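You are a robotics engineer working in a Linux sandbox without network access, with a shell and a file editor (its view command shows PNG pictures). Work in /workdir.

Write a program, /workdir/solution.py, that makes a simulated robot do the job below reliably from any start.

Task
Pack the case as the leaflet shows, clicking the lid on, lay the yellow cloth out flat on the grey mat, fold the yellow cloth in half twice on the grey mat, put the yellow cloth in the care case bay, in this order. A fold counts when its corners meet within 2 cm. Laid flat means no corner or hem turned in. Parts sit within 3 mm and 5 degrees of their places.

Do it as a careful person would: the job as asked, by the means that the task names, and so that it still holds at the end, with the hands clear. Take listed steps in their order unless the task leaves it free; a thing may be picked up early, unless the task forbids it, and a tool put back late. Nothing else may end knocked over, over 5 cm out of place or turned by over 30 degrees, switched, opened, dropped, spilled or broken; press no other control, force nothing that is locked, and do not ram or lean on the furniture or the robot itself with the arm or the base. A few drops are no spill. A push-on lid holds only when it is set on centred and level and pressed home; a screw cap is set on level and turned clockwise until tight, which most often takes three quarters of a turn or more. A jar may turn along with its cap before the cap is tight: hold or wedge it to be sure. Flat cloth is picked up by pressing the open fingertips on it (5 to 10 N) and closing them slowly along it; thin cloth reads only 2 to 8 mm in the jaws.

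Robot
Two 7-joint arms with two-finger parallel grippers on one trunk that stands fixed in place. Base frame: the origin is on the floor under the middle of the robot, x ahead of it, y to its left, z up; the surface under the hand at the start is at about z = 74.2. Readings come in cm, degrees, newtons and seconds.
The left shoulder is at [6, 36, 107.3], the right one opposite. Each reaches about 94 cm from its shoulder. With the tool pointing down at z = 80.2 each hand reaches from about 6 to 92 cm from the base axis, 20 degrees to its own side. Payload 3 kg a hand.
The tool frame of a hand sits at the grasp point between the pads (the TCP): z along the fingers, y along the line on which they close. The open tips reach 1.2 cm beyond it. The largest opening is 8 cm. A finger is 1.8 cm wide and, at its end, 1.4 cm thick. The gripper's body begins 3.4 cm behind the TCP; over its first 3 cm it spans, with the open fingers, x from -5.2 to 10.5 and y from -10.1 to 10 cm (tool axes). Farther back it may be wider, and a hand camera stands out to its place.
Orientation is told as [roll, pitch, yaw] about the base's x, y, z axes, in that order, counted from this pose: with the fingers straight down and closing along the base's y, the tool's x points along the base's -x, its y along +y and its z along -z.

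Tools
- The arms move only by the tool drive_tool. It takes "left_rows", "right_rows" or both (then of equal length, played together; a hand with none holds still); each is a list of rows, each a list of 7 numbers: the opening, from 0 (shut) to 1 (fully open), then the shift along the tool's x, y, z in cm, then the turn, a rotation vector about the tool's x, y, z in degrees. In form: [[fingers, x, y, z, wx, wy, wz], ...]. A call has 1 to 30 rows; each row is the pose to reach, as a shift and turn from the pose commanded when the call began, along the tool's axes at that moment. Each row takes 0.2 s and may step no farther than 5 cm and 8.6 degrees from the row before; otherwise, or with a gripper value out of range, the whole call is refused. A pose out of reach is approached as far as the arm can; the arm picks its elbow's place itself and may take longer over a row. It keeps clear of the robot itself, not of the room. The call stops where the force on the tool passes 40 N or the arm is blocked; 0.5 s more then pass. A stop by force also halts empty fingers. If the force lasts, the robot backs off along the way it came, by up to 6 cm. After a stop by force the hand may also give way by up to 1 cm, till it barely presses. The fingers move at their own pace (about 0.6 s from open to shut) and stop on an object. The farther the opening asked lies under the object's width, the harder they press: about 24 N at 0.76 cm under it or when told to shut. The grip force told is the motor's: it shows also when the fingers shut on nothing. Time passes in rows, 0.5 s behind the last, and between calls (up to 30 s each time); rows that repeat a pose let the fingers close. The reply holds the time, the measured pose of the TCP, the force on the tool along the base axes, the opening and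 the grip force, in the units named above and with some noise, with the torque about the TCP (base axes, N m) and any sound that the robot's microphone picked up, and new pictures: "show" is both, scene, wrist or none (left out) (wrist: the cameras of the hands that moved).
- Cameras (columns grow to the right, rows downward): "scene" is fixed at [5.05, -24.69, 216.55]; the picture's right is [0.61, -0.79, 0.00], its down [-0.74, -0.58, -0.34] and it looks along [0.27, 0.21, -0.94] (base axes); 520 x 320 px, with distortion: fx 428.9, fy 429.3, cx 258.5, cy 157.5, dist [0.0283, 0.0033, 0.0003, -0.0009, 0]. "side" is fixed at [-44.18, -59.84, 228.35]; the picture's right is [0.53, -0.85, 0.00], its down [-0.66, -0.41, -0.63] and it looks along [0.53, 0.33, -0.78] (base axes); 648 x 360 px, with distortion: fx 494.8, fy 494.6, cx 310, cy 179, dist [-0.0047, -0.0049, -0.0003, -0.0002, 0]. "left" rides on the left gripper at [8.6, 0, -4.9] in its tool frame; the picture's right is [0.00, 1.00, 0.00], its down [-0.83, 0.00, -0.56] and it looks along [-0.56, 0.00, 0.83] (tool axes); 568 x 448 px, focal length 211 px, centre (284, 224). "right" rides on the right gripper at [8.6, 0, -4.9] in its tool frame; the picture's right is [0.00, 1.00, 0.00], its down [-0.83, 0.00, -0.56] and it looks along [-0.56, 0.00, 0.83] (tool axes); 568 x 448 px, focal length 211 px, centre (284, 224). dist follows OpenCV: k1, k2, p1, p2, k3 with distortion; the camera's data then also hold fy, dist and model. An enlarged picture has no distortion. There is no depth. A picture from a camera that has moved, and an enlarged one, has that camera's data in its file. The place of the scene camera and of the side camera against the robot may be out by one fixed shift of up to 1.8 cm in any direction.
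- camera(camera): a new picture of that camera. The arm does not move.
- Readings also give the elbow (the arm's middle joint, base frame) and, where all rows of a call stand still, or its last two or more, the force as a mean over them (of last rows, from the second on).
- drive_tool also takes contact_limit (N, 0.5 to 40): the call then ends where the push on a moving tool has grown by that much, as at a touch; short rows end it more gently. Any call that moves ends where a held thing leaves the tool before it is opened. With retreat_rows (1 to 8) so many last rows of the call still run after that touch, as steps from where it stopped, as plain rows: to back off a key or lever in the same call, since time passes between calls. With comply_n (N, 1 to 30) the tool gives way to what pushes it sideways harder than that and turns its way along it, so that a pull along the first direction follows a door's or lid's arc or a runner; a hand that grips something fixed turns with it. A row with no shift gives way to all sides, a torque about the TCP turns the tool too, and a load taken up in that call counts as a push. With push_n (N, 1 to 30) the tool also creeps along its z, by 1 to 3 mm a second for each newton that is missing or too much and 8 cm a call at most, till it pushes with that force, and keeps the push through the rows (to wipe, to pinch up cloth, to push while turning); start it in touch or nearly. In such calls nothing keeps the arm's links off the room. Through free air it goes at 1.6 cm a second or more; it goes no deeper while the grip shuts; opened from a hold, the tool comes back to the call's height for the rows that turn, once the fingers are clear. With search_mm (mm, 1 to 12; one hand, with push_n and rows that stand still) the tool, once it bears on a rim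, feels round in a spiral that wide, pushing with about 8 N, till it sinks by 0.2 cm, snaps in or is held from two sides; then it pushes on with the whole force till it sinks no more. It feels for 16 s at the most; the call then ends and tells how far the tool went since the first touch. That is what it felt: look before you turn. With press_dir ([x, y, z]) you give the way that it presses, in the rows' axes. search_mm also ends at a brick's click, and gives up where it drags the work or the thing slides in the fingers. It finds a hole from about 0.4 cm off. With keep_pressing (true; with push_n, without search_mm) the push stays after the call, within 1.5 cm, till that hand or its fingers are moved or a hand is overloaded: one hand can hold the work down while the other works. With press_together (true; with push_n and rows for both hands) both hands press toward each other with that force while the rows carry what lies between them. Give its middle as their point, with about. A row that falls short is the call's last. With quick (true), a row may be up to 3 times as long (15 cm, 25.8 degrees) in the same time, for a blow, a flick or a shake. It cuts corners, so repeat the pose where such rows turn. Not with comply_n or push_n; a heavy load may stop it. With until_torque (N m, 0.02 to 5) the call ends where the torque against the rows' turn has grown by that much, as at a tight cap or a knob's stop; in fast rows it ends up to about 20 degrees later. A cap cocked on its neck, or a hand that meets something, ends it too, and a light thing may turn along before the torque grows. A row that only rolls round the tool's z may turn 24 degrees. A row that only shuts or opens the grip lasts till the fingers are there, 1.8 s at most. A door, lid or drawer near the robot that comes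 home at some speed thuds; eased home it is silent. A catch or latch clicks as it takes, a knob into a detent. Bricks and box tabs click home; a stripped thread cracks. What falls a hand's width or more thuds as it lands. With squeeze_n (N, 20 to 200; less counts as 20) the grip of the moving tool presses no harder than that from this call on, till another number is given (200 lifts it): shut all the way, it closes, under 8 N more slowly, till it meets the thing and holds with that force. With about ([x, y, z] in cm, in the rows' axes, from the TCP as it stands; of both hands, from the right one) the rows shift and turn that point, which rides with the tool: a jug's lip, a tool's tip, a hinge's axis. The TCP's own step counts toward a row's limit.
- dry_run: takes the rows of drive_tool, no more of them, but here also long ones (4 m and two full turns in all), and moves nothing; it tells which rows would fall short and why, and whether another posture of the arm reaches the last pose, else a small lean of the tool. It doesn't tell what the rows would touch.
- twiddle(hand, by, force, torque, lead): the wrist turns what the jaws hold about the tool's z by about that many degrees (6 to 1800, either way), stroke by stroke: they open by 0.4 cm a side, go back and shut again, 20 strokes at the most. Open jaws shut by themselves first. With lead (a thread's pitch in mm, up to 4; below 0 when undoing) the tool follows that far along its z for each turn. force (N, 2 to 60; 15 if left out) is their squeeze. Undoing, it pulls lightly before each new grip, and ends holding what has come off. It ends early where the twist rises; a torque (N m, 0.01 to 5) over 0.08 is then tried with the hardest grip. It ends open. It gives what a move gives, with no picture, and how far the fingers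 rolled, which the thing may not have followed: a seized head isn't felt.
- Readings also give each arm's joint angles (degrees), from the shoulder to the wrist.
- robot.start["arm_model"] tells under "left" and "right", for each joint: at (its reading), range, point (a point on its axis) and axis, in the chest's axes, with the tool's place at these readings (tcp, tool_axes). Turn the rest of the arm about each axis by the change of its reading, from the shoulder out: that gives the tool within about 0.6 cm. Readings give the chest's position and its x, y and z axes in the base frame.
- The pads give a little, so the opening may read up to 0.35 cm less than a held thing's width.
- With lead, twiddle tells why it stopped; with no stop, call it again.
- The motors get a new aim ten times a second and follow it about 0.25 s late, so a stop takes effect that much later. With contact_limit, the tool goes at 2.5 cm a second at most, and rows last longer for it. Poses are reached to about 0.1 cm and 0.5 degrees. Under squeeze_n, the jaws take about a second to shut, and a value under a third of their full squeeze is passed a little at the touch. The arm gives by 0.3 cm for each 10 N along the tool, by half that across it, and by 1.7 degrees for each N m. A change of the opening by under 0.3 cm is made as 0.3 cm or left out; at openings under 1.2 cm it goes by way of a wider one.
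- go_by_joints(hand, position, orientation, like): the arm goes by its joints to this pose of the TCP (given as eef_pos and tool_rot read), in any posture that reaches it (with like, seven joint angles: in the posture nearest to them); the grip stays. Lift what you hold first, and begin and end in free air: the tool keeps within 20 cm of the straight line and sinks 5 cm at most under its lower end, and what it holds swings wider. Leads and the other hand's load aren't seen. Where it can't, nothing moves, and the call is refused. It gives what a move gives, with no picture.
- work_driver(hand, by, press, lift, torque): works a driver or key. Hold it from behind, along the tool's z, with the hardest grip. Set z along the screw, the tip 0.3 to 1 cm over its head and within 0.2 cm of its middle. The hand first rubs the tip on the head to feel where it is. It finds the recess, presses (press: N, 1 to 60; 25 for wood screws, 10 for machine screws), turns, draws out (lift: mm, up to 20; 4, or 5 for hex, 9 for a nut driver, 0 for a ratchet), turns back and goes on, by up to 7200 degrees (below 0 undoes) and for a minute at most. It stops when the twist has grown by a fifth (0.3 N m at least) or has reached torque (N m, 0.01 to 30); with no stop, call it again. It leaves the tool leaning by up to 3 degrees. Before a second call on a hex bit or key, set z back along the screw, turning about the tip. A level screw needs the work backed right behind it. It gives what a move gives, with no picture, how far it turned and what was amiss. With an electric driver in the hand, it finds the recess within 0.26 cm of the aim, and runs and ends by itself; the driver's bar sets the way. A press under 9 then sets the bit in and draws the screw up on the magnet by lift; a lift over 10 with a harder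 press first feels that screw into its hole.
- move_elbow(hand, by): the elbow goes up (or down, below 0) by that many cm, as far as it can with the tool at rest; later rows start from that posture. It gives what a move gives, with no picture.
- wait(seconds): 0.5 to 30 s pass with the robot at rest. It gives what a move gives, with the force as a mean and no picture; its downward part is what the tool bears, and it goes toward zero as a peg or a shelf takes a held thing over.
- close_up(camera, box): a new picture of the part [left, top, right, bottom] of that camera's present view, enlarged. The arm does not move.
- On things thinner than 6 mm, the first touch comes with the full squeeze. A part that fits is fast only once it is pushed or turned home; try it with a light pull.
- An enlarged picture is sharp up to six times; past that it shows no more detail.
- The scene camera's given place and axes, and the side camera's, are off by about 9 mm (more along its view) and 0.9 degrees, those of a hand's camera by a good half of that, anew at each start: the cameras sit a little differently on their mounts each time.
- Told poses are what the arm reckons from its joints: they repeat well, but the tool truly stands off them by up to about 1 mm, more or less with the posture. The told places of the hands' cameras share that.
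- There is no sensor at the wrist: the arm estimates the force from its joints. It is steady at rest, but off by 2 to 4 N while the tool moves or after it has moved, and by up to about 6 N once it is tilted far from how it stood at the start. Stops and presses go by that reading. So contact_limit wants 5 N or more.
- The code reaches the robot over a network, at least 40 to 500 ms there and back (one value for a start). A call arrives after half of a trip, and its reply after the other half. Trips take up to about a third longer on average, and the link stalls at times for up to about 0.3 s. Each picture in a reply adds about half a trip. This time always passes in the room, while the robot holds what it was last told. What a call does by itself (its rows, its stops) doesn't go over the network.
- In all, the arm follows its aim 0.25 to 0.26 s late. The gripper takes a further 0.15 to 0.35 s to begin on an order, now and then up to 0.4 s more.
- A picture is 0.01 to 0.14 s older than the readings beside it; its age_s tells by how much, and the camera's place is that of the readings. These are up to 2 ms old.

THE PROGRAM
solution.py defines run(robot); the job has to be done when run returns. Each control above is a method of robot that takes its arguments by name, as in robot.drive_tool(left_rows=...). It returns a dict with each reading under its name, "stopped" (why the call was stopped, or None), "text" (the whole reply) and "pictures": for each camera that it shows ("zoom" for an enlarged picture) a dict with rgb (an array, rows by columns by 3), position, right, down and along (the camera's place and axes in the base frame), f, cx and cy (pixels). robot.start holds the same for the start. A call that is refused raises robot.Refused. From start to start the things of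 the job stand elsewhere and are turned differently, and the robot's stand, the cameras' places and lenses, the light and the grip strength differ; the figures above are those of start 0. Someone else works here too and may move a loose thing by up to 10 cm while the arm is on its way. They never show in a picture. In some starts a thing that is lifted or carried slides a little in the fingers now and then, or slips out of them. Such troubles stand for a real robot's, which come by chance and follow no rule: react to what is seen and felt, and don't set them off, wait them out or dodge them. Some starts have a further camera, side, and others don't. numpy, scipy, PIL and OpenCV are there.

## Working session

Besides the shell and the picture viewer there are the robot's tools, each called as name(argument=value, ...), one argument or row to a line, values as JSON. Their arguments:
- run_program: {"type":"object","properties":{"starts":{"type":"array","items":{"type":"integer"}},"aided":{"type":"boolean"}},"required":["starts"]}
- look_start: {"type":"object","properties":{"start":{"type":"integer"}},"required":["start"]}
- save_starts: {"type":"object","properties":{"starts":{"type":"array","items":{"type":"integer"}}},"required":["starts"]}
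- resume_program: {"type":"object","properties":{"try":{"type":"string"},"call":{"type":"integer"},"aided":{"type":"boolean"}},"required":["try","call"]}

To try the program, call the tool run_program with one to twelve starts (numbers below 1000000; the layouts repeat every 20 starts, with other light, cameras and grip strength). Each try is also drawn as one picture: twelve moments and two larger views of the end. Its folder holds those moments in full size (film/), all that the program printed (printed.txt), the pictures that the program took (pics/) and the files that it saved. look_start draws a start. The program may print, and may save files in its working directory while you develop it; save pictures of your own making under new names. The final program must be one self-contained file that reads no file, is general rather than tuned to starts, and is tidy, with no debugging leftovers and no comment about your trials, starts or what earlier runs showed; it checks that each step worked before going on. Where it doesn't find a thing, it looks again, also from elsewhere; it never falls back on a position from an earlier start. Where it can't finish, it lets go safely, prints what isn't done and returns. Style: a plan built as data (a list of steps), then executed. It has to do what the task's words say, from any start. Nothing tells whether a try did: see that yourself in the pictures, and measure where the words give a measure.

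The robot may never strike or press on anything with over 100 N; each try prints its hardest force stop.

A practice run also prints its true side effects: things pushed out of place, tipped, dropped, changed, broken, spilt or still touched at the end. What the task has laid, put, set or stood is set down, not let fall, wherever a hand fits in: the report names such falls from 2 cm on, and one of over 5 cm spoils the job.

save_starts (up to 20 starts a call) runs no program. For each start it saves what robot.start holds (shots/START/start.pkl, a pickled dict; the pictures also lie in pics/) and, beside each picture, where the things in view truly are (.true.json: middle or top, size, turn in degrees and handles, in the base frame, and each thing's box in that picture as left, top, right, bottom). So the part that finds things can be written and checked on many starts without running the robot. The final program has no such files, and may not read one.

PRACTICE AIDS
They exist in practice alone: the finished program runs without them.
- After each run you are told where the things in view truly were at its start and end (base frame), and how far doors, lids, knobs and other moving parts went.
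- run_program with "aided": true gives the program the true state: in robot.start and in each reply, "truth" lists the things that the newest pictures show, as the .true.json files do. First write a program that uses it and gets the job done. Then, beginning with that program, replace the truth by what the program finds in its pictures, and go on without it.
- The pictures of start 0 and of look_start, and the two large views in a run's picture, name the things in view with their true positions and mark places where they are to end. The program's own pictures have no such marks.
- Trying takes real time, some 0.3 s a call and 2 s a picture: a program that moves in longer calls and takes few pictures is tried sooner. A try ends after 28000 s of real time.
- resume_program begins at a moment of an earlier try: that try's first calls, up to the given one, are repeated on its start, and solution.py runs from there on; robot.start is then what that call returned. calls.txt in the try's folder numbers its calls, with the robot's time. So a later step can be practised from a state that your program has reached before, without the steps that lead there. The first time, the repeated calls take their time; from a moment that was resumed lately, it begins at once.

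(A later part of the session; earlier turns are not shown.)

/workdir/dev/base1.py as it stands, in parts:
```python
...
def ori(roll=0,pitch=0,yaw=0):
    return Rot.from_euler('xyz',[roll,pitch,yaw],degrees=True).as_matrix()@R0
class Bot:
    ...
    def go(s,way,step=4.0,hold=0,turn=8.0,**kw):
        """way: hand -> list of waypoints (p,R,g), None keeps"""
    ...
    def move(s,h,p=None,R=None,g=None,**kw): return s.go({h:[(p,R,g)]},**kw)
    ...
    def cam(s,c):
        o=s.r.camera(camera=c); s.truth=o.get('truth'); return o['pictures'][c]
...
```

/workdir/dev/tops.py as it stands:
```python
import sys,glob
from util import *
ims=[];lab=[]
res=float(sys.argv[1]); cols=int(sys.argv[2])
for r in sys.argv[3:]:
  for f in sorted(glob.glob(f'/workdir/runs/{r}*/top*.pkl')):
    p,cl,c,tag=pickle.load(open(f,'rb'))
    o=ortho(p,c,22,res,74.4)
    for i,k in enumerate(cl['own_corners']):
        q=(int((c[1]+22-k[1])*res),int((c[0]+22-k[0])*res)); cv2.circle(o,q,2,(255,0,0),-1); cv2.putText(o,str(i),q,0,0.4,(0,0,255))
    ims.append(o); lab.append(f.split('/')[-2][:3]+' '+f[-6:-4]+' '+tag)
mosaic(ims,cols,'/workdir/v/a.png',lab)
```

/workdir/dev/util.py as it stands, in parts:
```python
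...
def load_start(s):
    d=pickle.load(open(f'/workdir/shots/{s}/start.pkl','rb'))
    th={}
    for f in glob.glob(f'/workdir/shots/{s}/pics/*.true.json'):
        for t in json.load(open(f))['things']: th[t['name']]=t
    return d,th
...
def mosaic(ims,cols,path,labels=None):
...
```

run_program(
  starts=[0,1,2,7],
  aided=true,
)

```text
start 0: the program ran to its end; ended at 41 s after 18 calls; force stops 0; side effects: none; picture: runs/005_start0/film.png
truly, at the start (base frame, cm): polish bottle middle [37.8, 37.2, 78.4], turned -79.0 degrees; wax tin middle [44.9, 41.0, 75.8], turned 169.0 degrees; rouge stick middle [46.4, 23.5, 77.0], turned -100.0 degrees; wax brush middle [54.3, 19.7, 77.8], turned 28.0 degrees; red lid middle [35.2, 18.0, 74.6], turned -126.0 degrees; yellow cloth middle [58.6, 31.5, 75.8], its own corners [[55.6, 42.4, 74.1], [55.5, 33.3, 74.1], [69.1, 23.7, 74.1], [48.5, 27.6, 74.1]], 30% lying open; grey mat top [51.0, -3.5, 74.2], turned -90.0 degrees; care case bay top [44.1, -36.0, 74.6], turned -90.0 degrees; pine care case middle [48.0, -36.0, 75.7], turned -90.0 degrees; leaflet middle [79.4, -28.9, 87.3], turned -107.0 degrees
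truly, at the end (base frame, cm): polish bottle middle [37.8, 37.2, 78.4], turned -79.0 degrees; wax tin middle [44.9, 41.0, 75.8], turned 169.0 degrees; rouge stick middle [46.4, 23.5, 77.0], turned -100.0 degrees; wax brush middle [54.3, 19.7, 77.8], turned 28.0 degrees; red lid middle [35.2, 18.0, 74.6], turned -126.0 degrees; yellow cloth middle [58.8, 31.4, 75.8], its own corners [[55.6, 42.3, 74.1], [55.6, 33.2, 74.1], [69.5, 24.1, 74.1], [48.5, 27.6, 74.1]], 32% lying open; grey mat top [51.0, -3.5, 74.2], turned -90.0 degrees; care case bay top [44.1, -36.0, 74.6], turned -90.0 degrees; pine care case middle [48.0, -36.0, 75.7], turned -90.0 degrees; leaflet middle [79.4, -28.9, 87.3], turned -107.0 degrees
    start t 0.0 real 0 [[55.6, 42.4, 74.1], [55.5, 33.3, 74.1], [69.1, 23.7, 74.1], [48.5, 27.6, 74.1]] 0.3 79.9
touch left t 9.1 [67.06, 23.14, 75.44] [0.1, 0.1, -75.1] F [-0.2, 0.0, 0.9] w 2.97 0.1 []
pinched left t 12.0 [67.08, 23.1, 75.41] [0.3, -0.1, -75.2] F [0.6, 1.1, 7.2] w 0.0 19.2 []
    pinched t 12.0 real 15 [[55.6, 42.3, 74.1], [55.6, 33.2, 74.1], [68.2, 23.7, 74.0], [48.5, 27.6, 74.1]] 0.31 79.9
    up t 15.9 real 19 [[55.6, 42.3, 74.1], [55.6, 33.2, 74.1], [69.5, 24.1, 74.1], [48.5, 27.6, 74.1]] 0.32 79.9
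    hang t 19.2 real 20 [[55.6, 42.3, 74.1], [55.6, 33.2, 74.1], [69.5, 24.1, 74.1], [48.5, 27.6, 74.1]] 0.32 79.9
    hang t 23.6 real 24 [[55.6, 42.3, 74.1], [55.6, 33.2, 74.1], [69.5, 24.1, 74.1], [48.5, 27.6, 74.1]] 0.32 79.9
    pre t 27.6 real 28 [[55.6, 42.3, 74.1], [55.6, 33.2, 74.1], [69.5, 24.1, 74.1], [48.5, 27.6, 74.1]] 0.32 79.9
    laid t 33.6 real 34 [[55.6, 42.3, 74.1], [55.6, 33.2, 74.1], [69.5, 24.1, 74.1], [48.5, 27.6, 74.1]] 0.32 79.9
    released t 36.8 real 37 [[55.6, 42.3, 74.1], [55.6, 33.2, 74.1], [69.5, 24.1, 74.1], [48.5, 27.6, 74.1]] 0.32 79.9
   top 1 kite [[55.6, 42.3, 74.1], [55.6, 33.2, 74.1], [69.5, 24.1, 74.1], [48.5, 27.6, 74.1]] 0.32 79.9

start 1: the program crashed; ended at 31 s after 18 calls; force stops 0; side effects: none; picture: runs/005_start1/film.png
truly, at the start (base frame, cm): polish bottle middle [37.3, 26.9, 78.4], turned 141.0 degrees; wax tin middle [50.1, 24.1, 75.8], turned -174.0 degrees; rouge stick middle [46.9, 15.7, 77.0], turned 0.0 degrees; wax brush middle [57.0, 41.8, 77.8], turned -4.0 degrees; red lid middle [40.0, 19.2, 74.6], turned 136.0 degrees; yellow cloth middle [67.3, 26.6, 75.8], its own corners [[66.8, 38.0, 74.1], [64.7, 29.4, 74.6], [75.9, 17.9, 74.1], [64.2, 23.6, 74.1]], 26% lying open; grey mat top [56.0, -8.5, 74.2], turned -90.0 degrees; care case bay top [49.1, -41.0, 74.6], turned -90.0 degrees; pine care case middle [53.0, -41.0, 75.7], turned -90.0 degrees; leaflet middle [84.9, -26.7, 87.3], turned -100.0 degrees
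truly, at the end (base frame, cm): polish bottle middle [37.3, 26.9, 78.4], turned 141.0 degrees; wax tin middle [50.1, 24.1, 75.8], turned -174.0 degrees; rouge stick middle [46.9, 15.7, 77.0], turned 0.0 degrees; wax brush middle [57.0, 41.8, 77.8], turned -4.0 degrees; red lid middle [40.0, 19.2, 74.6], turned 136.0 degrees; yellow cloth middle [67.6, 26.6, 75.8], its own corners [[66.8, 38.0, 74.1], [64.7, 29.2, 74.6], [76.0, 18.3, 74.1], [64.2, 23.6, 74.1]], 26% lying open; grey mat top [56.0, -8.5, 74.2], turned -90.0 degrees; care case bay top [49.1, -41.0, 74.6], turned -90.0 degrees; pine care case middle [53.0, -41.0, 75.7], turned -90.0 degrees; leaflet middle [84.9, -26.7, 87.3], turned -100.0 degrees
    start t 0.0 real 0 [[66.8, 38.0, 74.1], [64.7, 29.4, 74.6], [75.9, 17.9, 74.1], [64.2, 23.6, 74.1]] 0.26 78.6
touch left t 9.2 [73.82, 17.35, 75.52] [0.0, 0.0, -75.0] F [-0.1, -0.6, 0.3] w 2.97 0.1 []
pinched left t 12.0 [73.88, 17.33, 75.5] [-0.1, 0.1, -75.0] F [-2.9, -0.5, 7.1] w 0.0 28.3 []
    pinched t 12.0 real 16 [[66.8, 38.0, 74.1], [64.8, 29.2, 74.6], [75.7, 18.0, 74.0], [64.2, 23.6, 74.1]] 0.26 78.6
    up t 15.8 real 20 [[66.8, 38.0, 74.1], [64.7, 29.2, 74.6], [76.0, 18.3, 74.1], [64.2, 23.6, 74.1]] 0.26 78.6
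    hang t 19.0 real 22 [[66.8, 38.0, 74.1], [64.7, 29.2, 74.6], [76.0, 18.3, 74.1], [64.2, 23.6, 74.1]] 0.26 78.6
    hang t 23.2 real 28 [[66.8, 38.0, 74.1], [64.7, 29.2, 74.6], [76.0, 18.3, 74.1], [64.2, 23.6, 74.1]] 0.26 78.6
    pre t 26.2 real 33 [[66.8, 38.0, 74.1], [64.7, 29.2, 74.6], [76.0, 18.3, 74.1], [64.2, 23.6, 74.1]] 0.26 78.6
    laid t 27.0 real 34 [[66.8, 38.0, 74.1], [64.7, 29.2, 74.6], [76.0, 18.3, 74.1], [64.2, 23.6, 74.1]] 0.26 78.6
    released t 29.4 real 35 [[66.8, 38.0, 74.1], [64.7, 29.2, 74.6], [76.0, 18.3, 74.1], [64.2, 23.6, 74.1]] 0.26 78.6
Traceback (most recent call last):
  File "solution.py", line 92, in run
    b.top('left',M,'kite')
    ~~~~~^^^^^^^^^^^^^^^^^
  File "solution.py", line 63, in top
    z=s.r.close_up(camera=h,box=[int(u-k*1.268),int(v-k),int(u+k*1.268),int(v+k)])
Refused: -1 is not a number from 0 to 448

start 2: the program ran to its end; ended at 45 s after 18 calls; force stops 0; side effects: none; picture: runs/005_start2/film.png
truly, at the start (base frame, cm): polish bottle middle [33.0, 26.7, 78.4], turned -7.0 degrees; wax tin middle [34.6, 38.3, 75.8], turned -123.0 degrees; rouge stick middle [49.3, 21.5, 77.0], turned -122.0 degrees; wax brush middle [46.2, 16.4, 77.8], turned -159.0 degrees; red lid middle [36.5, 18.2, 74.6], turned -36.0 degrees; yellow cloth middle [63.2, 24.0, 75.8], its own corners [[60.5, 36.4, 74.1], [61.2, 26.9, 74.1], [71.1, 18.2, 74.1], [72.2, 18.9, 74.1]], 23% lying open; grey mat top [51.0, -8.5, 74.2], turned -90.0 degrees; care case bay top [44.1, -41.0, 74.6], turned -90.0 degrees; pine care case middle [48.0, -41.0, 75.7], turned -90.0 degrees; leaflet middle [83.3, -40.1, 87.3], turned -98.0 degrees
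truly, at the end (base frame, cm): polish bottle middle [33.0, 26.7, 78.4], turned -7.0 degrees; wax tin middle [34.6, 38.3, 75.8], turned -123.0 degrees; rouge stick middle [49.3, 21.5, 77.0], turned -122.0 degrees; wax brush middle [46.2, 16.4, 77.8], turned -159.0 degrees; red lid middle [36.5, 18.2, 74.6], turned -36.0 degrees; yellow cloth middle [48.9, -9.1, 75.7], its own corners [[52.2, -15.6, 74.3], [46.0, -26.2, 74.3], [55.4, -10.5, 75.0], [53.0, 7.4, 74.3]], 36% lying open; grey mat top [51.0, -8.5, 74.2], turned -90.0 degrees; care case bay top [44.1, -41.0, 74.6], turned -90.0 degrees; pine care case middle [48.0, -41.0, 75.7], turned -90.0 degrees; leaflet middle [83.3, -40.1, 87.3], turned -98.0 degrees
    start t 0.0 real 0 [[60.5, 36.4, 74.1], [61.2, 26.9, 74.1], [71.1, 18.2, 74.1], [72.2, 18.9, 74.1]] 0.23 80.2
touch left t 8.2 [69.04, 17.64, 75.56] [-0.1, -0.1, -75.1] F [-1.1, 1.9, 3.6] w 2.03 0.2 []
pinched left t 15.7 [69.07, 17.66, 75.55] [0.1, -0.2, -75.2] F [-0.3, 2.4, 7.1] w 0.23 3.8 []
    pinched t 15.7 real 28 [[60.4, 36.3, 74.2], [61.1, 27.0, 74.0], [71.8, 18.2, 74.1], [72.9, 17.6, 74.2]] 0.25 79.9
    up t 20.0 real 40 [[57.3, 20.2, 88.6], [49.0, 13.4, 81.9], [59.8, 18.2, 95.5], [58.4, 15.8, 114.8]] 0.15 117.8
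    hang t 23.3 real 45 [[55.8, -3.9, 88.9], [44.5, -9.1, 82.0], [56.1, -8.0, 95.4], [54.3, -8.1, 115.0]] 0.15 118.0
    hang t 27.5 real 53 [[47.9, -2.9, 88.7], [53.7, -12.4, 81.8], [52.1, 0.7, 96.6], [52.7, -3.8, 114.5]] 0.16 118.1
    pre t 31.6 real 60 [[55.4, -24.1, 82.6], [45.1, -26.0, 75.8], [58.1, -28.3, 90.0], [53.7, -27.1, 108.4]] 0.16 112.0
    laid t 37.4 real 72 [[52.1, -15.5, 74.3], [46.0, -26.2, 74.3], [55.4, -10.5, 75.0], [52.7, 7.4, 74.6]] 0.35 79.5
    released t 41.3 real 77 [[52.2, -15.6, 74.3], [46.0, -26.2, 74.3], [55.4, -10.5, 75.0], [53.0, 7.4, 74.3]] 0.36 79.3
   top 1 kite [[52.2, -15.6, 74.3], [46.0, -26.2, 74.3], [55.4, -10.5, 75.0], [53.0, 7.4, 74.3]] 0.36 79.3

start 7: the program ran to its end; ended at 41 s after 18 calls; force stops 0; side effects: none; picture: runs/005_start7/film.png
truly, at the start (base frame, cm): polish bottle middle [48.6, 26.4, 78.4], turned -12.0 degrees; wax tin middle [39.9, 26.3, 75.8], turned -112.0 degrees; rouge stick middle [38.8, 17.7, 77.0], turned 88.0 degrees; wax brush middle [34.3, 15.6, 77.8], turned 32.0 degrees; red lid middle [45.8, 41.5, 74.6], turned -20.0 degrees; yellow cloth middle [63.3, 24.8, 76.2], its own corners [[57.9, 35.3, 74.1], [60.0, 25.9, 74.9], [75.4, 21.8, 74.1], [55.6, 17.6, 74.1]], 28% lying open; grey mat top [51.0, -8.5, 74.2], turned -90.0 degrees; care case bay top [44.1, -41.0, 74.6], turned -90.0 degrees; leaflet middle [81.9, -17.5, 87.3], turned -88.0 degrees; pine care case middle [48.0, -41.0, 75.7], turned -90.0 degrees
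truly, at the end (base frame, cm): polish bottle middle [48.6, 26.4, 78.4], turned -12.0 degrees; wax tin middle [39.9, 26.3, 75.8], turned -112.0 degrees; rouge stick middle [38.8, 17.7, 77.0], turned 88.0 degrees; wax brush middle [34.3, 15.6, 77.8], turned 32.0 degrees; red lid middle [45.8, 41.5, 74.6], turned -20.0 degrees; yellow cloth middle [63.8, 24.7, 76.1], its own corners [[57.9, 35.3, 74.1], [60.4, 25.8, 74.8], [75.5, 21.7, 74.1], [55.6, 17.6, 74.1]], 30% lying open; grey mat top [51.0, -8.5, 74.2], turned -90.0 degrees; care case bay top [44.1, -41.0, 74.6], turned -90.0 degrees; pine care case middle [48.0, -41.0, 75.7], turned -90.0 degrees; leaflet middle [81.9, -17.5, 87.3], turned -88.0 degrees
    start t 0.0 real 0 [[57.9, 35.3, 74.1], [60.0, 25.9, 74.9], [75.4, 21.8, 74.1], [55.6, 17.6, 74.1]] 0.28 81.4
touch left t 9.2 [73.27, 21.27, 75.47] [0.0, 0.3, -74.8] F [0.5, 0.4, 2.0] w 3.04 0.1 []
pinched left t 12.3 [73.32, 21.23, 75.46] [0.4, 0.0, -74.9] F [1.1, 0.4, 8.2] w 0.0 22.9 []
    pinched t 12.3 real 20 [[57.9, 35.3, 74.1], [60.4, 25.7, 74.8], [74.4, 21.3, 74.0], [55.6, 17.6, 74.1]] 0.3 81.1
    up t 16.5 real 25 [[57.9, 35.3, 74.1], [60.4, 25.8, 74.8], [75.5, 21.7, 74.1], [55.6, 17.6, 74.1]] 0.3 81.1
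    hang t 19.8 real 27 [[57.9, 35.3, 74.1], [60.4, 25.8, 74.8], [75.5, 21.7, 74.1], [55.6, 17.6, 74.1]] 0.3 81.1
    hang t 24.1 real 32 [[57.9, 35.3, 74.1], [60.4, 25.8, 74.8], [75.5, 21.7, 74.1], [55.6, 17.6, 74.1]] 0.3 81.1
    pre t 28.3 real 35 [[57.9, 35.3, 74.1], [60.4, 25.8, 74.8], [75.5, 21.7, 74.1], [55.6, 17.6, 74.1]] 0.3 81.1
    laid t 34.2 real 38 [[57.9, 35.3, 74.1], [60.4, 25.8, 74.8], [75.5, 21.7, 74.1], [55.6, 17.6, 74.1]] 0.3 81.1
    released t 37.6 real 40 [[57.9, 35.3, 74.1], [60.4, 25.8, 74.8], [75.5, 21.7, 74.1], [55.6, 17.6, 74.1]] 0.3 81.1
   top 1 kite [[57.9, 35.3, 74.1], [60.4, 25.8, 74.8], [75.5, 21.7, 74.1], [55.6, 17.6, 74.1]] 0.3 81.1
```

```bash
cd /workdir/dev; ls ../runs; python3 tops.py 9 4 005 006 007 008
```

```text
002_start0
003_start13
004_start13
005_start0
005_start1
005_start2
005_start7
```

View /workdir/v/a.png

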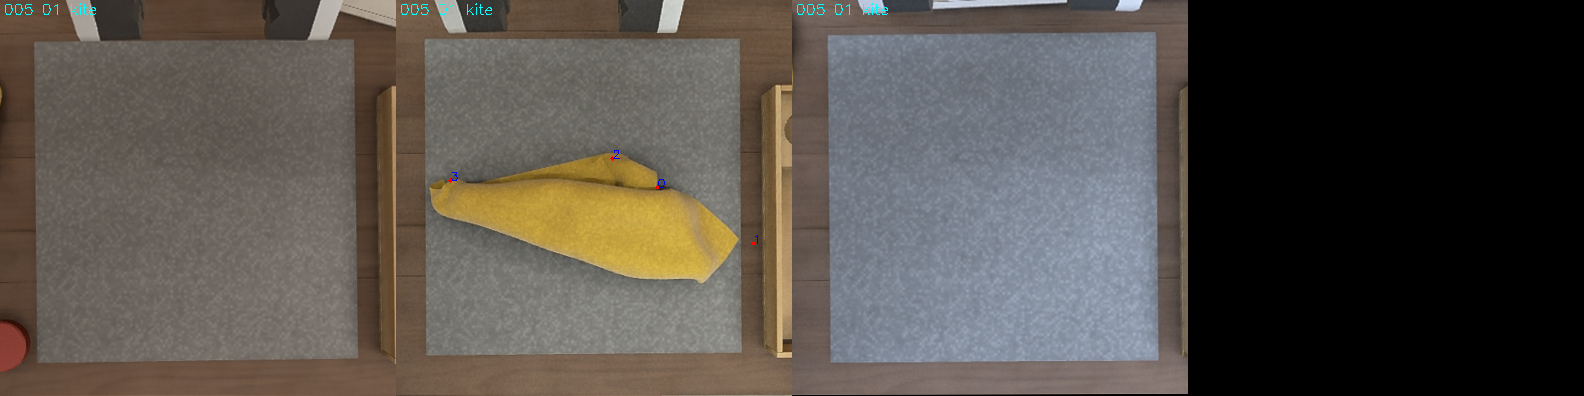

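```bash
cd /workdir/dev; cat ../runs/005_start2/calls.txt | head -8; python3 -c "
from util import *
ims=[]
for s in range(20):
    d,th=load_start(s); ims.append(cv2.resize(d['pictures']['left']['rgb'][270:,40:528],None,fx=.6,fy=.6,interpolation=cv2.INTER_AREA)); print(s,d['left_width'],d['right_width'],end='; ')
mosaic(ims,4,'../v/a.png',range(20))
"
```

```text
1 2.6 s drive_tool
2 5.2 s drive_tool
3 6.7 s drive_tool
4 8.2 s drive_tool
5 15.7 s drive_tool
6 17.4 s drive_tool
7 20.0 s drive_tool
8 23.3 s drive_tool
0 7.99 7.99; 1 8.01 8.01; 2 8.0 8.0; 3 7.99 7.99; 4 8.0 8.0; 5 8.02 8.02; 6 8.01 8.01; 7 8.0 8.0; 8 7.99 7.99; 9 8.0 8.0; 10 8.0 8.0; 11 8.0 8.0; 12 8.01 8.01; 13 8.0 8.0; 14 7.99 7.99; 15 8.0 8.0; 16 8.0 8.0; 17 8.0 8.0; 18 8.0 8.0; 19 7.99 7.99; 
```

View /workdir/v/a.png

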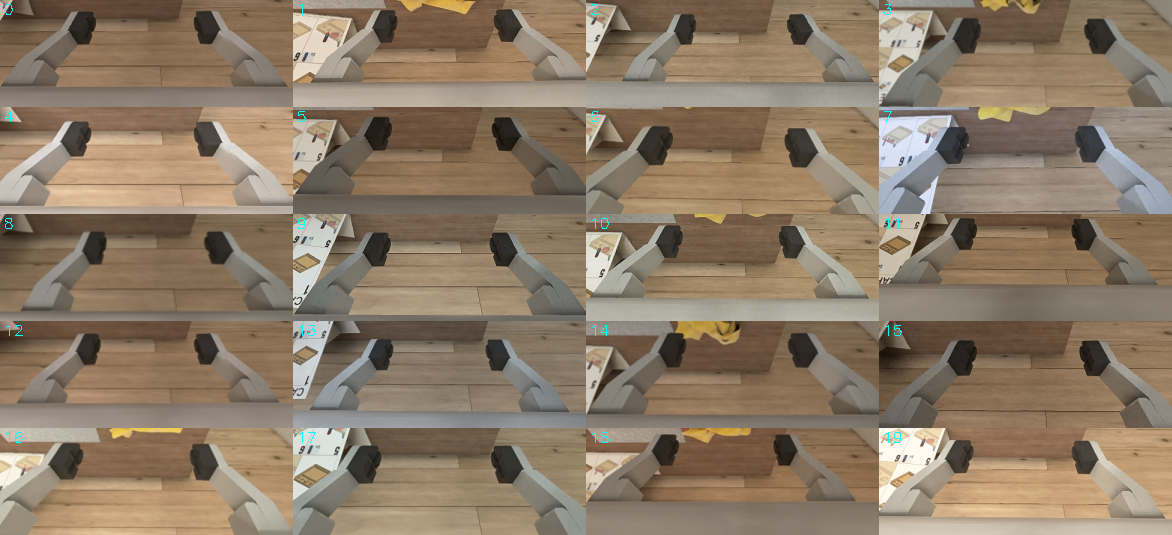

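```bash
cd /workdir; cat dev/base1.py > solution.py; cat >> solution.py <<'EOF'
CAM=np.array([8.6,0,-4.9]); ALONG=np.array([-.56,0,.83])
def run(robot):
    b=Bot(robot); out={}
    T={t['name']:t for t in robot.start['truth']}
    M=np.array(T['grey mat']['top'])
    def shot(h,key,zoom=None):
        if zoom is None: p=b.cam(h)
        else:
            X,rad=zoom; R=b.R(h); d=R.T@(np.array(X)-b.p(h))-CAM
            z=d@ALONG; u=284+210.7*d[1]/z; v=224+210.7*(d@[-.83,0,-.56])/z; k=max(38,min(224,rad*210.7/z)); ku=k*1.268
            u=np.clip(u,ku,568-ku); v=np.clip(v,k,448-k)
            p=robot.close_up(camera=h,box=[int(u-ku+.01),int(v-k+.01),int(u+ku),int(v+k)])['pictures']['zoom']
        p['tcp']=b.p(h); p['R']=b.R(h); out[key]=p
    def view(h,X,dist,yaw,pitch,roll=0):
        R=Rot.from_euler('z',yaw,degrees=True).as_matrix()@ori(roll,pitch,0)
        return (np.array(X)-dist*(R@ALONG)-R@CAM,R,None)
    b.go({'left':[([55,28,108],ori(0,25,0),None)],'right':[([55,-24,108],ori(0,25,0),None)]},hold=1)
    shot('left','survey_left'); shot('right','survey_right')
    b.move('left',[48,45,108],ori())
    for i,(d,yaw,pitch) in enumerate([(36,0,28),(24,-30,8),(24,100,12),(34,75,20)]):
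        b.go({'right':[view('right',M+[0,-3,0],d,yaw,pitch)]},hold=1); shot('right',f'cal_right{i}',(M+[0,-3,0],17))
    C=np.array(T['pine care case']['centre']); H=np.array([C[0]+10.3,C[1],76.6])
    b.go({'right':[view('right',H,26,0,25)]},hold=1); shot('right','case_a'); shot('right','case_az',(H,10.5))
    b.move('right',H+[0,0,12],ori(0,0,0),hold=1); shot('right','case_b',(H,10.5))
    b.move('right',H+[-3,0,14],ori(0,0,90),hold=1); shot('right','case_c',(H,10.5))
    b.move('right',[48,-50,105],ori())
    for i,(d,yaw,pitch) in enumerate([(36,0,28),(26,20,8),(26,-110,12),(34,-75,20)]):
        X=M+[-3,6,0]
        b.go({'left':[view('left',X,d,yaw,pitch)]},hold=1); shot('left',f'cal_left{i}',(X,17))
    X=M+[-6,35,0]
    b.go({'left':[view('left',X,38,0,28)]},hold=1); shot('left','parts',(X,22))
    for n in ['polish bottle','wax brush','rouge stick','wax tin','red lid']:
        if n not in T: continue
        c=np.array(T[n]['centre'])
        b.move('left',[c[0],c[1],87.5],ori(),hold=1); shot('left','pre_'+n,(c,7))
    pickle.dump((out,T),open('data.pkl','wb'))
EOF
```

```text
(no output)
```

run_program(
  starts=[2,3,7,8,11,17,18,25],
  aided=true,
)

```text
start 2: the program ran to its end; ended at 53 s after 40 calls; force stops 0; side effects: none; picture: runs/006_start2/film.png
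truly, at the start (base frame, cm): polish bottle middle [33.0, 26.7, 78.4], turned -7.0 degrees; wax tin middle [34.6, 38.3, 75.8], turned -123.0 degrees; rouge stick middle [49.3, 21.5, 77.0], turned -122.0 degrees; wax brush middle [46.2, 16.4, 77.8], turned -159.0 degrees; red lid middle [36.5, 18.2, 74.6], turned -36.0 degrees; yellow cloth middle [63.2, 24.0, 75.8], its own corners [[60.5, 36.4, 74.1], [61.2, 26.9, 74.1], [71.1, 18.2, 74.1], [72.2, 18.9, 74.1]], 23% lying open; grey mat top [51.0, -8.5, 74.2], turned -90.0 degrees; care case bay top [44.1, -41.0, 74.6], turned -90.0 degrees; pine care case middle [48.0, -41.0, 75.7], turned -90.0 degrees; leaflet middle [83.3, -40.1, 87.3], turned -98.0 degrees
truly, at the end (base frame, cm): polish bottle middle [33.0, 26.7, 78.4], turned -7.0 degrees; wax tin middle [34.6, 38.3, 75.8], turned -123.0 degrees; rouge stick middle [49.3, 21.5, 77.0], turned -122.0 degrees; wax brush middle [46.2, 16.4, 77.8], turned -159.0 degrees; red lid middle [36.5, 18.2, 74.6], turned -36.0 degrees; yellow cloth middle [63.2, 24.0, 75.8], its own corners [[60.5, 36.4, 74.1], [61.2, 26.9, 74.1], [71.1, 18.2, 74.1], [72.2, 18.9, 74.1]], 23% lying open; grey mat top [51.0, -8.5, 74.2], turned -90.0 degrees; care case bay top [44.1, -41.0, 74.6], turned -90.0 degrees; pine care case middle [48.0, -41.0, 75.7], turned -90.0 degrees; leaflet middle [83.3, -40.1, 87.3], turned -98.0 degrees

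start 3: the program ran to its end; ended at 63 s after 40 calls; force stops 0; side effects: none; picture: runs/006_start3/film.png
truly, at the start (base frame, cm): polish bottle middle [63.3, 25.2, 78.4], turned -7.0 degrees; wax tin middle [40.9, 22.5, 75.8], turned 0.0 degrees; rouge stick middle [45.1, 37.7, 77.0], turned 1.0 degrees; wax brush middle [51.7, 29.8, 77.8], turned -151.0 degrees; red lid middle [43.5, 30.4, 74.6], turned 31.0 degrees; yellow cloth middle [73.1, 35.9, 75.9], its own corners [[72.0, 48.5, 74.5], [69.4, 39.0, 75.8], [81.6, 27.6, 74.1], [68.7, 32.2, 74.1]], 22% lying open; grey mat top [61.0, 1.5, 74.2], turned -90.0 degrees; care case bay top [54.1, -31.0, 74.6], turned -90.0 degrees; pine care case middle [58.0, -31.0, 75.7], turned -90.0 degrees
truly, at the end (base frame, cm): polish bottle middle [63.3, 25.2, 78.4], turned -7.0 degrees; wax tin middle [40.9, 22.5, 75.8], turned 0.0 degrees; rouge stick middle [45.1, 37.7, 77.0], turned 1.0 degrees; wax brush middle [51.7, 29.8, 77.8], turned -151.0 degrees; red lid middle [43.5, 30.4, 74.6], turned 31.0 degrees; yellow cloth middle [73.1, 35.9, 75.9], its own corners [[72.0, 48.5, 74.5], [69.4, 39.0, 75.8], [81.6, 27.6, 74.1], [68.7, 32.2, 74.1]], 22% lying open; grey mat top [61.0, 1.5, 74.2], turned -90.0 degrees; care case bay top [54.1, -31.0, 74.6], turned -90.0 degrees; pine care case middle [58.0, -31.0, 75.7], turned -90.0 degrees

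start 7: the program ran to its end; ended at 53 s after 40 calls; force stops 0; side effects: none; picture: runs/006_start7/film.png
truly, at the start (base frame, cm): polish bottle middle [48.6, 26.4, 78.4], turned -12.0 degrees; wax tin middle [39.9, 26.3, 75.8], turned -112.0 degrees; rouge stick middle [38.8, 17.7, 77.0], turned 88.0 degrees; wax brush middle [34.3, 15.6, 77.8], turned 32.0 degrees; red lid middle [45.8, 41.5, 74.6], turned -20.0 degrees; yellow cloth middle [63.3, 24.8, 76.2], its own corners [[57.9, 35.3, 74.1], [60.0, 25.9, 74.9], [75.4, 21.8, 74.1], [55.6, 17.6, 74.1]], 28% lying open; grey mat top [51.0, -8.5, 74.2], turned -90.0 degrees; care case bay top [44.1, -41.0, 74.6], turned -90.0 degrees; leaflet middle [81.9, -17.5, 87.3], turned -88.0 degrees; pine care case middle [48.0, -41.0, 75.7], turned -90.0 degrees
truly, at the end (base frame, cm): polish bottle middle [48.6, 26.4, 78.4], turned -12.0 degrees; wax tin middle [39.9, 26.3, 75.8], turned -112.0 degrees; rouge stick middle [38.8, 17.7, 77.0], turned 88.0 degrees; wax brush middle [34.3, 15.6, 77.8], turned 32.0 degrees; red lid middle [45.8, 41.5, 74.6], turned -20.0 degrees; yellow cloth middle [63.3, 24.8, 76.2], its own corners [[57.9, 35.3, 74.1], [60.0, 25.9, 74.9], [75.4, 21.8, 74.1], [55.6, 17.6, 74.1]], 28% lying open; grey mat top [51.0, -8.5, 74.2], turned -90.0 degrees; care case bay top [44.1, -41.0, 74.6], turned -90.0 degrees; pine care case middle [48.0, -41.0, 75.7], turned -90.0 degrees

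start 8: the program ran to its end; ended at 46 s after 40 calls; force stops 0; side effects: none; picture: runs/006_start8/film.png
truly, at the start (base frame, cm): polish bottle middle [39.2, 32.9, 78.4], turned -4.0 degrees; wax tin middle [33.6, 7.4, 75.8], turned 56.0 degrees; rouge stick middle [29.1, 17.1, 77.0], turned -134.0 degrees; wax brush middle [47.7, 32.6, 77.8], turned -133.0 degrees; red lid middle [42.6, 18.6, 74.6], turned -93.0 degrees; yellow cloth middle [57.7, 19.0, 76.3], its own corners [[51.4, 28.2, 74.1], [56.8, 20.8, 74.3], [68.1, 16.8, 74.1], [57.9, 16.8, 81.8]], 21% lying open; grey mat top [46.0, -13.5, 74.2], turned -90.0 degrees; care case bay top [39.1, -46.0, 74.6], turned -90.0 degrees; leaflet middle [77.4, -39.4, 87.3], turned -101.0 degrees; pine care case middle [43.0, -46.0, 75.7], turned -90.0 degrees
truly, at the end (base frame, cm): polish bottle middle [39.2, 32.9, 78.4], turned -4.0 degrees; wax tin middle [33.6, 7.4, 75.8], turned 56.0 degrees; rouge stick middle [29.1, 17.1, 77.0], turned -134.0 degrees; wax brush middle [47.7, 32.6, 77.8], turned -133.0 degrees; red lid middle [42.6, 18.6, 74.6], turned -93.0 degrees; yellow cloth middle [57.7, 19.0, 76.3], its own corners [[51.4, 28.2, 74.1], [56.8, 20.8, 74.3], [68.1, 16.8, 74.1], [57.9, 16.8, 81.8]], 21% lying open; grey mat top [46.0, -13.5, 74.2], turned -90.0 degrees; care case bay top [39.1, -46.0, 74.6], turned -90.0 degrees; pine care case middle [43.0, -46.0, 75.7], turned -90.0 degrees; leaflet middle [77.4, -39.4, 87.3], turned -101.0 degrees

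start 11: the program ran to its end; ended at 53 s after 40 calls; force stops 0; side effects: none; picture: runs/006_start11/film.png
truly, at the start (base frame, cm): polish bottle middle [40.5, 31.8, 78.4], turned -170.0 degrees; wax tin middle [42.5, 18.3, 75.8], turned 30.0 degrees; rouge stick middle [33.3, 2.8, 77.0], turned -67.0 degrees; wax brush middle [33.2, 15.1, 77.8], turned 154.0 degrees; red lid middle [31.4, 9.0, 74.6], turned -81.0 degrees; yellow cloth middle [51.9, 19.4, 76.1], its own corners [[48.3, 30.5, 74.1], [48.0, 20.4, 75.5], [61.7, 16.5, 74.1], [43.1, 12.5, 74.1]], 27% lying open; grey mat top [46.0, -18.5, 74.2], turned -90.0 degrees; care case bay top [39.1, -51.0, 74.6], turned -90.0 degrees; leaflet middle [80.3, -42.3, 87.3], turned -94.0 degrees; pine care case middle [43.0, -51.0, 75.7], turned -90.0 degrees
truly, at the end (base frame, cm): polish bottle middle [40.5, 31.8, 78.4], turned -170.0 degrees; wax tin middle [42.5, 18.3, 75.8], turned 30.0 degrees; rouge stick middle [33.3, 2.8, 77.0], turned -67.0 degrees; wax brush middle [33.2, 15.1, 77.8], turned 154.0 degrees; red lid middle [31.4, 9.0, 74.6], turned -81.0 degrees; yellow cloth middle [51.9, 19.4, 76.1], its own corners [[48.3, 30.5, 74.1], [48.0, 20.4, 75.5], [61.7, 16.5, 74.1], [43.1, 12.5, 74.1]], 27% lying open; grey mat top [46.0, -18.5, 74.2], turned -90.0 degrees; care case bay top [39.1, -51.0, 74.6], turned -90.0 degrees; pine care case middle [43.0, -51.0, 75.7], turned -90.0 degrees; leaflet middle [80.3, -42.3, 87.3], turned -94.0 degrees

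start 17: the program ran to its end; ended at 47 s after 40 calls; force stops 0; side effects: none; picture: runs/006_start17/film.png
truly, at the start (base frame, cm): polish bottle middle [51.5, 10.8, 78.4], turned -168.0 degrees; wax tin middle [41.4, 16.5, 75.8], turned 177.0 degrees; rouge stick middle [42.0, 5.9, 77.0], turned -105.0 degrees; wax brush middle [46.0, 28.5, 77.8], turned 4.0 degrees; red lid middle [51.6, 1.7, 74.8], turned 53.0 degrees; yellow cloth middle [67.3, 19.4, 75.7], its own corners [[66.4, 30.3, 74.1], [64.6, 21.2, 74.1], [78.0, 12.3, 74.1], [56.1, 14.7, 74.1]], 33% lying open; grey mat top [61.0, -18.5, 74.2], turned -90.0 degrees; care case bay top [54.1, -51.0, 74.6], turned -90.0 degrees; pine care case middle [58.0, -51.0, 75.7], turned -90.0 degrees; leaflet middle [90.6, -32.6, 87.3], turned -92.0 degrees
truly, at the end (base frame, cm): polish bottle middle [51.5, 10.8, 78.4], turned -168.0 degrees; wax tin middle [41.4, 16.5, 75.8], turned 177.0 degrees; rouge stick middle [42.0, 5.9, 77.0], turned -105.0 degrees; wax brush middle [46.0, 28.5, 77.8], turned 4.0 degrees; red lid middle [51.6, 1.7, 74.8], turned 53.0 degrees; yellow cloth middle [67.3, 19.4, 75.7], its own corners [[66.4, 30.3, 74.1], [64.6, 21.2, 74.1], [78.0, 12.3, 74.1], [56.1, 14.7, 74.1]], 33% lying open; grey mat top [61.0, -18.5, 74.2], turned -90.0 degrees; care case bay top [54.1, -51.0, 74.6], turned -90.0 degrees; pine care case middle [58.0, -51.0, 75.7], turned -90.0 degrees

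start 18: the program ran to its end; ended at 65 s after 40 calls; force stops 0; side effects: none; picture: runs/006_start18/film.png
truly, at the start (base frame, cm): polish bottle middle [55.7, 20.2, 78.4], turned 29.0 degrees; wax tin middle [51.8, 30.8, 75.8], turned 109.0 degrees; rouge stick middle [69.6, 19.0, 77.0], turned 81.0 degrees; wax brush middle [61.9, 39.5, 77.8], turned -44.0 degrees; red lid middle [47.8, 21.3, 74.6], turned -117.0 degrees; yellow cloth middle [72.7, 28.9, 76.0], its own corners [[70.0, 39.7, 74.1], [68.3, 30.1, 74.1], [84.3, 23.8, 74.1], [66.4, 21.4, 74.1]], 28% lying open; grey mat top [66.0, -3.5, 74.2], turned -90.0 degrees; care case bay top [59.1, -36.0, 74.6], turned -90.0 degrees; pine care case middle [63.0, -36.0, 75.7], turned -90.0 degrees
truly, at the end (base frame, cm): polish bottle middle [55.7, 20.2, 78.4], turned 29.0 degrees; wax tin middle [51.8, 30.8, 75.8], turned 109.0 degrees; rouge stick middle [69.6, 19.0, 77.0], turned 81.0 degrees; wax brush middle [61.9, 39.5, 77.8], turned -44.0 degrees; red lid middle [47.8, 21.3, 74.6], turned -117.0 degrees; yellow cloth middle [72.7, 28.9, 76.0], its own corners [[70.0, 39.7, 74.1], [68.3, 30.1, 74.1], [84.3, 23.8, 74.1], [66.4, 21.4, 74.1]], 28% lying open; grey mat top [66.0, -3.5, 74.2], turned -90.0 degrees; care case bay top [59.1, -36.0, 74.6], turned -90.0 degrees; pine care case middle [63.0, -36.0, 75.7], turned -90.0 degrees

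start 25: the program ran to its end; ended at 51 s after 40 calls; force stops 0; side effects: none; picture: runs/006_start25/film.png
truly, at the start (base frame, cm): polish bottle middle [57.5, 39.2, 78.4], turned 156.0 degrees; wax tin middle [51.6, 24.9, 75.8], turned -152.0 degrees; rouge stick middle [54.2, 34.0, 77.0], turned 98.0 degrees; wax brush middle [60.4, 20.5, 77.8], turned -131.0 degrees; red lid middle [42.4, 21.0, 74.6], turned -146.0 degrees; yellow cloth middle [67.4, 28.1, 75.9], its own corners [[64.9, 39.4, 74.1], [64.1, 29.2, 74.1], [77.6, 22.0, 74.1], [59.1, 21.9, 74.8]], 28% lying open; grey mat top [61.0, -3.5, 74.2], turned -90.0 degrees; care case bay top [54.1, -36.0, 74.6], turned -90.0 degrees; pine care case middle [58.0, -36.0, 75.7], turned -90.0 degrees
truly, at the end (base frame, cm): polish bottle middle [57.5, 39.2, 78.4], turned 156.0 degrees; wax tin middle [51.6, 24.9, 75.8], turned -152.0 degrees; rouge stick middle [54.2, 34.0, 77.0], turned 98.0 degrees; wax brush middle [60.4, 20.5, 77.8], turned -131.0 degrees; red lid middle [42.4, 21.0, 74.6], turned -146.0 degrees; yellow cloth middle [67.4, 28.1, 75.9], its own corners [[64.9, 39.4, 74.1], [64.1, 29.2, 74.1], [77.6, 22.0, 74.1], [59.1, 21.9, 74.8]], 28% lying open; grey mat top [61.0, -3.5, 74.2], turned -90.0 degrees; care case bay top [54.1, -36.0, 74.6], turned -90.0 degrees; pine care case middle [58.0, -36.0, 75.7], turned -90.0 degrees
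```

```bash
cd /workdir/dev; python3 -c "
from util import *
o,T=pickle.load(open('../runs/006_start17/data.pkl','rb'))
ks=[k for k in o if k not in('cal_right3','cal_left3','case_a','cal_left0')]
mosaic([cv2.resize(o[k]['rgb'],None,fx=.6,fy=.6,interpolation=cv2.INTER_AREA) for k in ks],4,'../v/a.png',ks)
"
```

```text
(no output)
```

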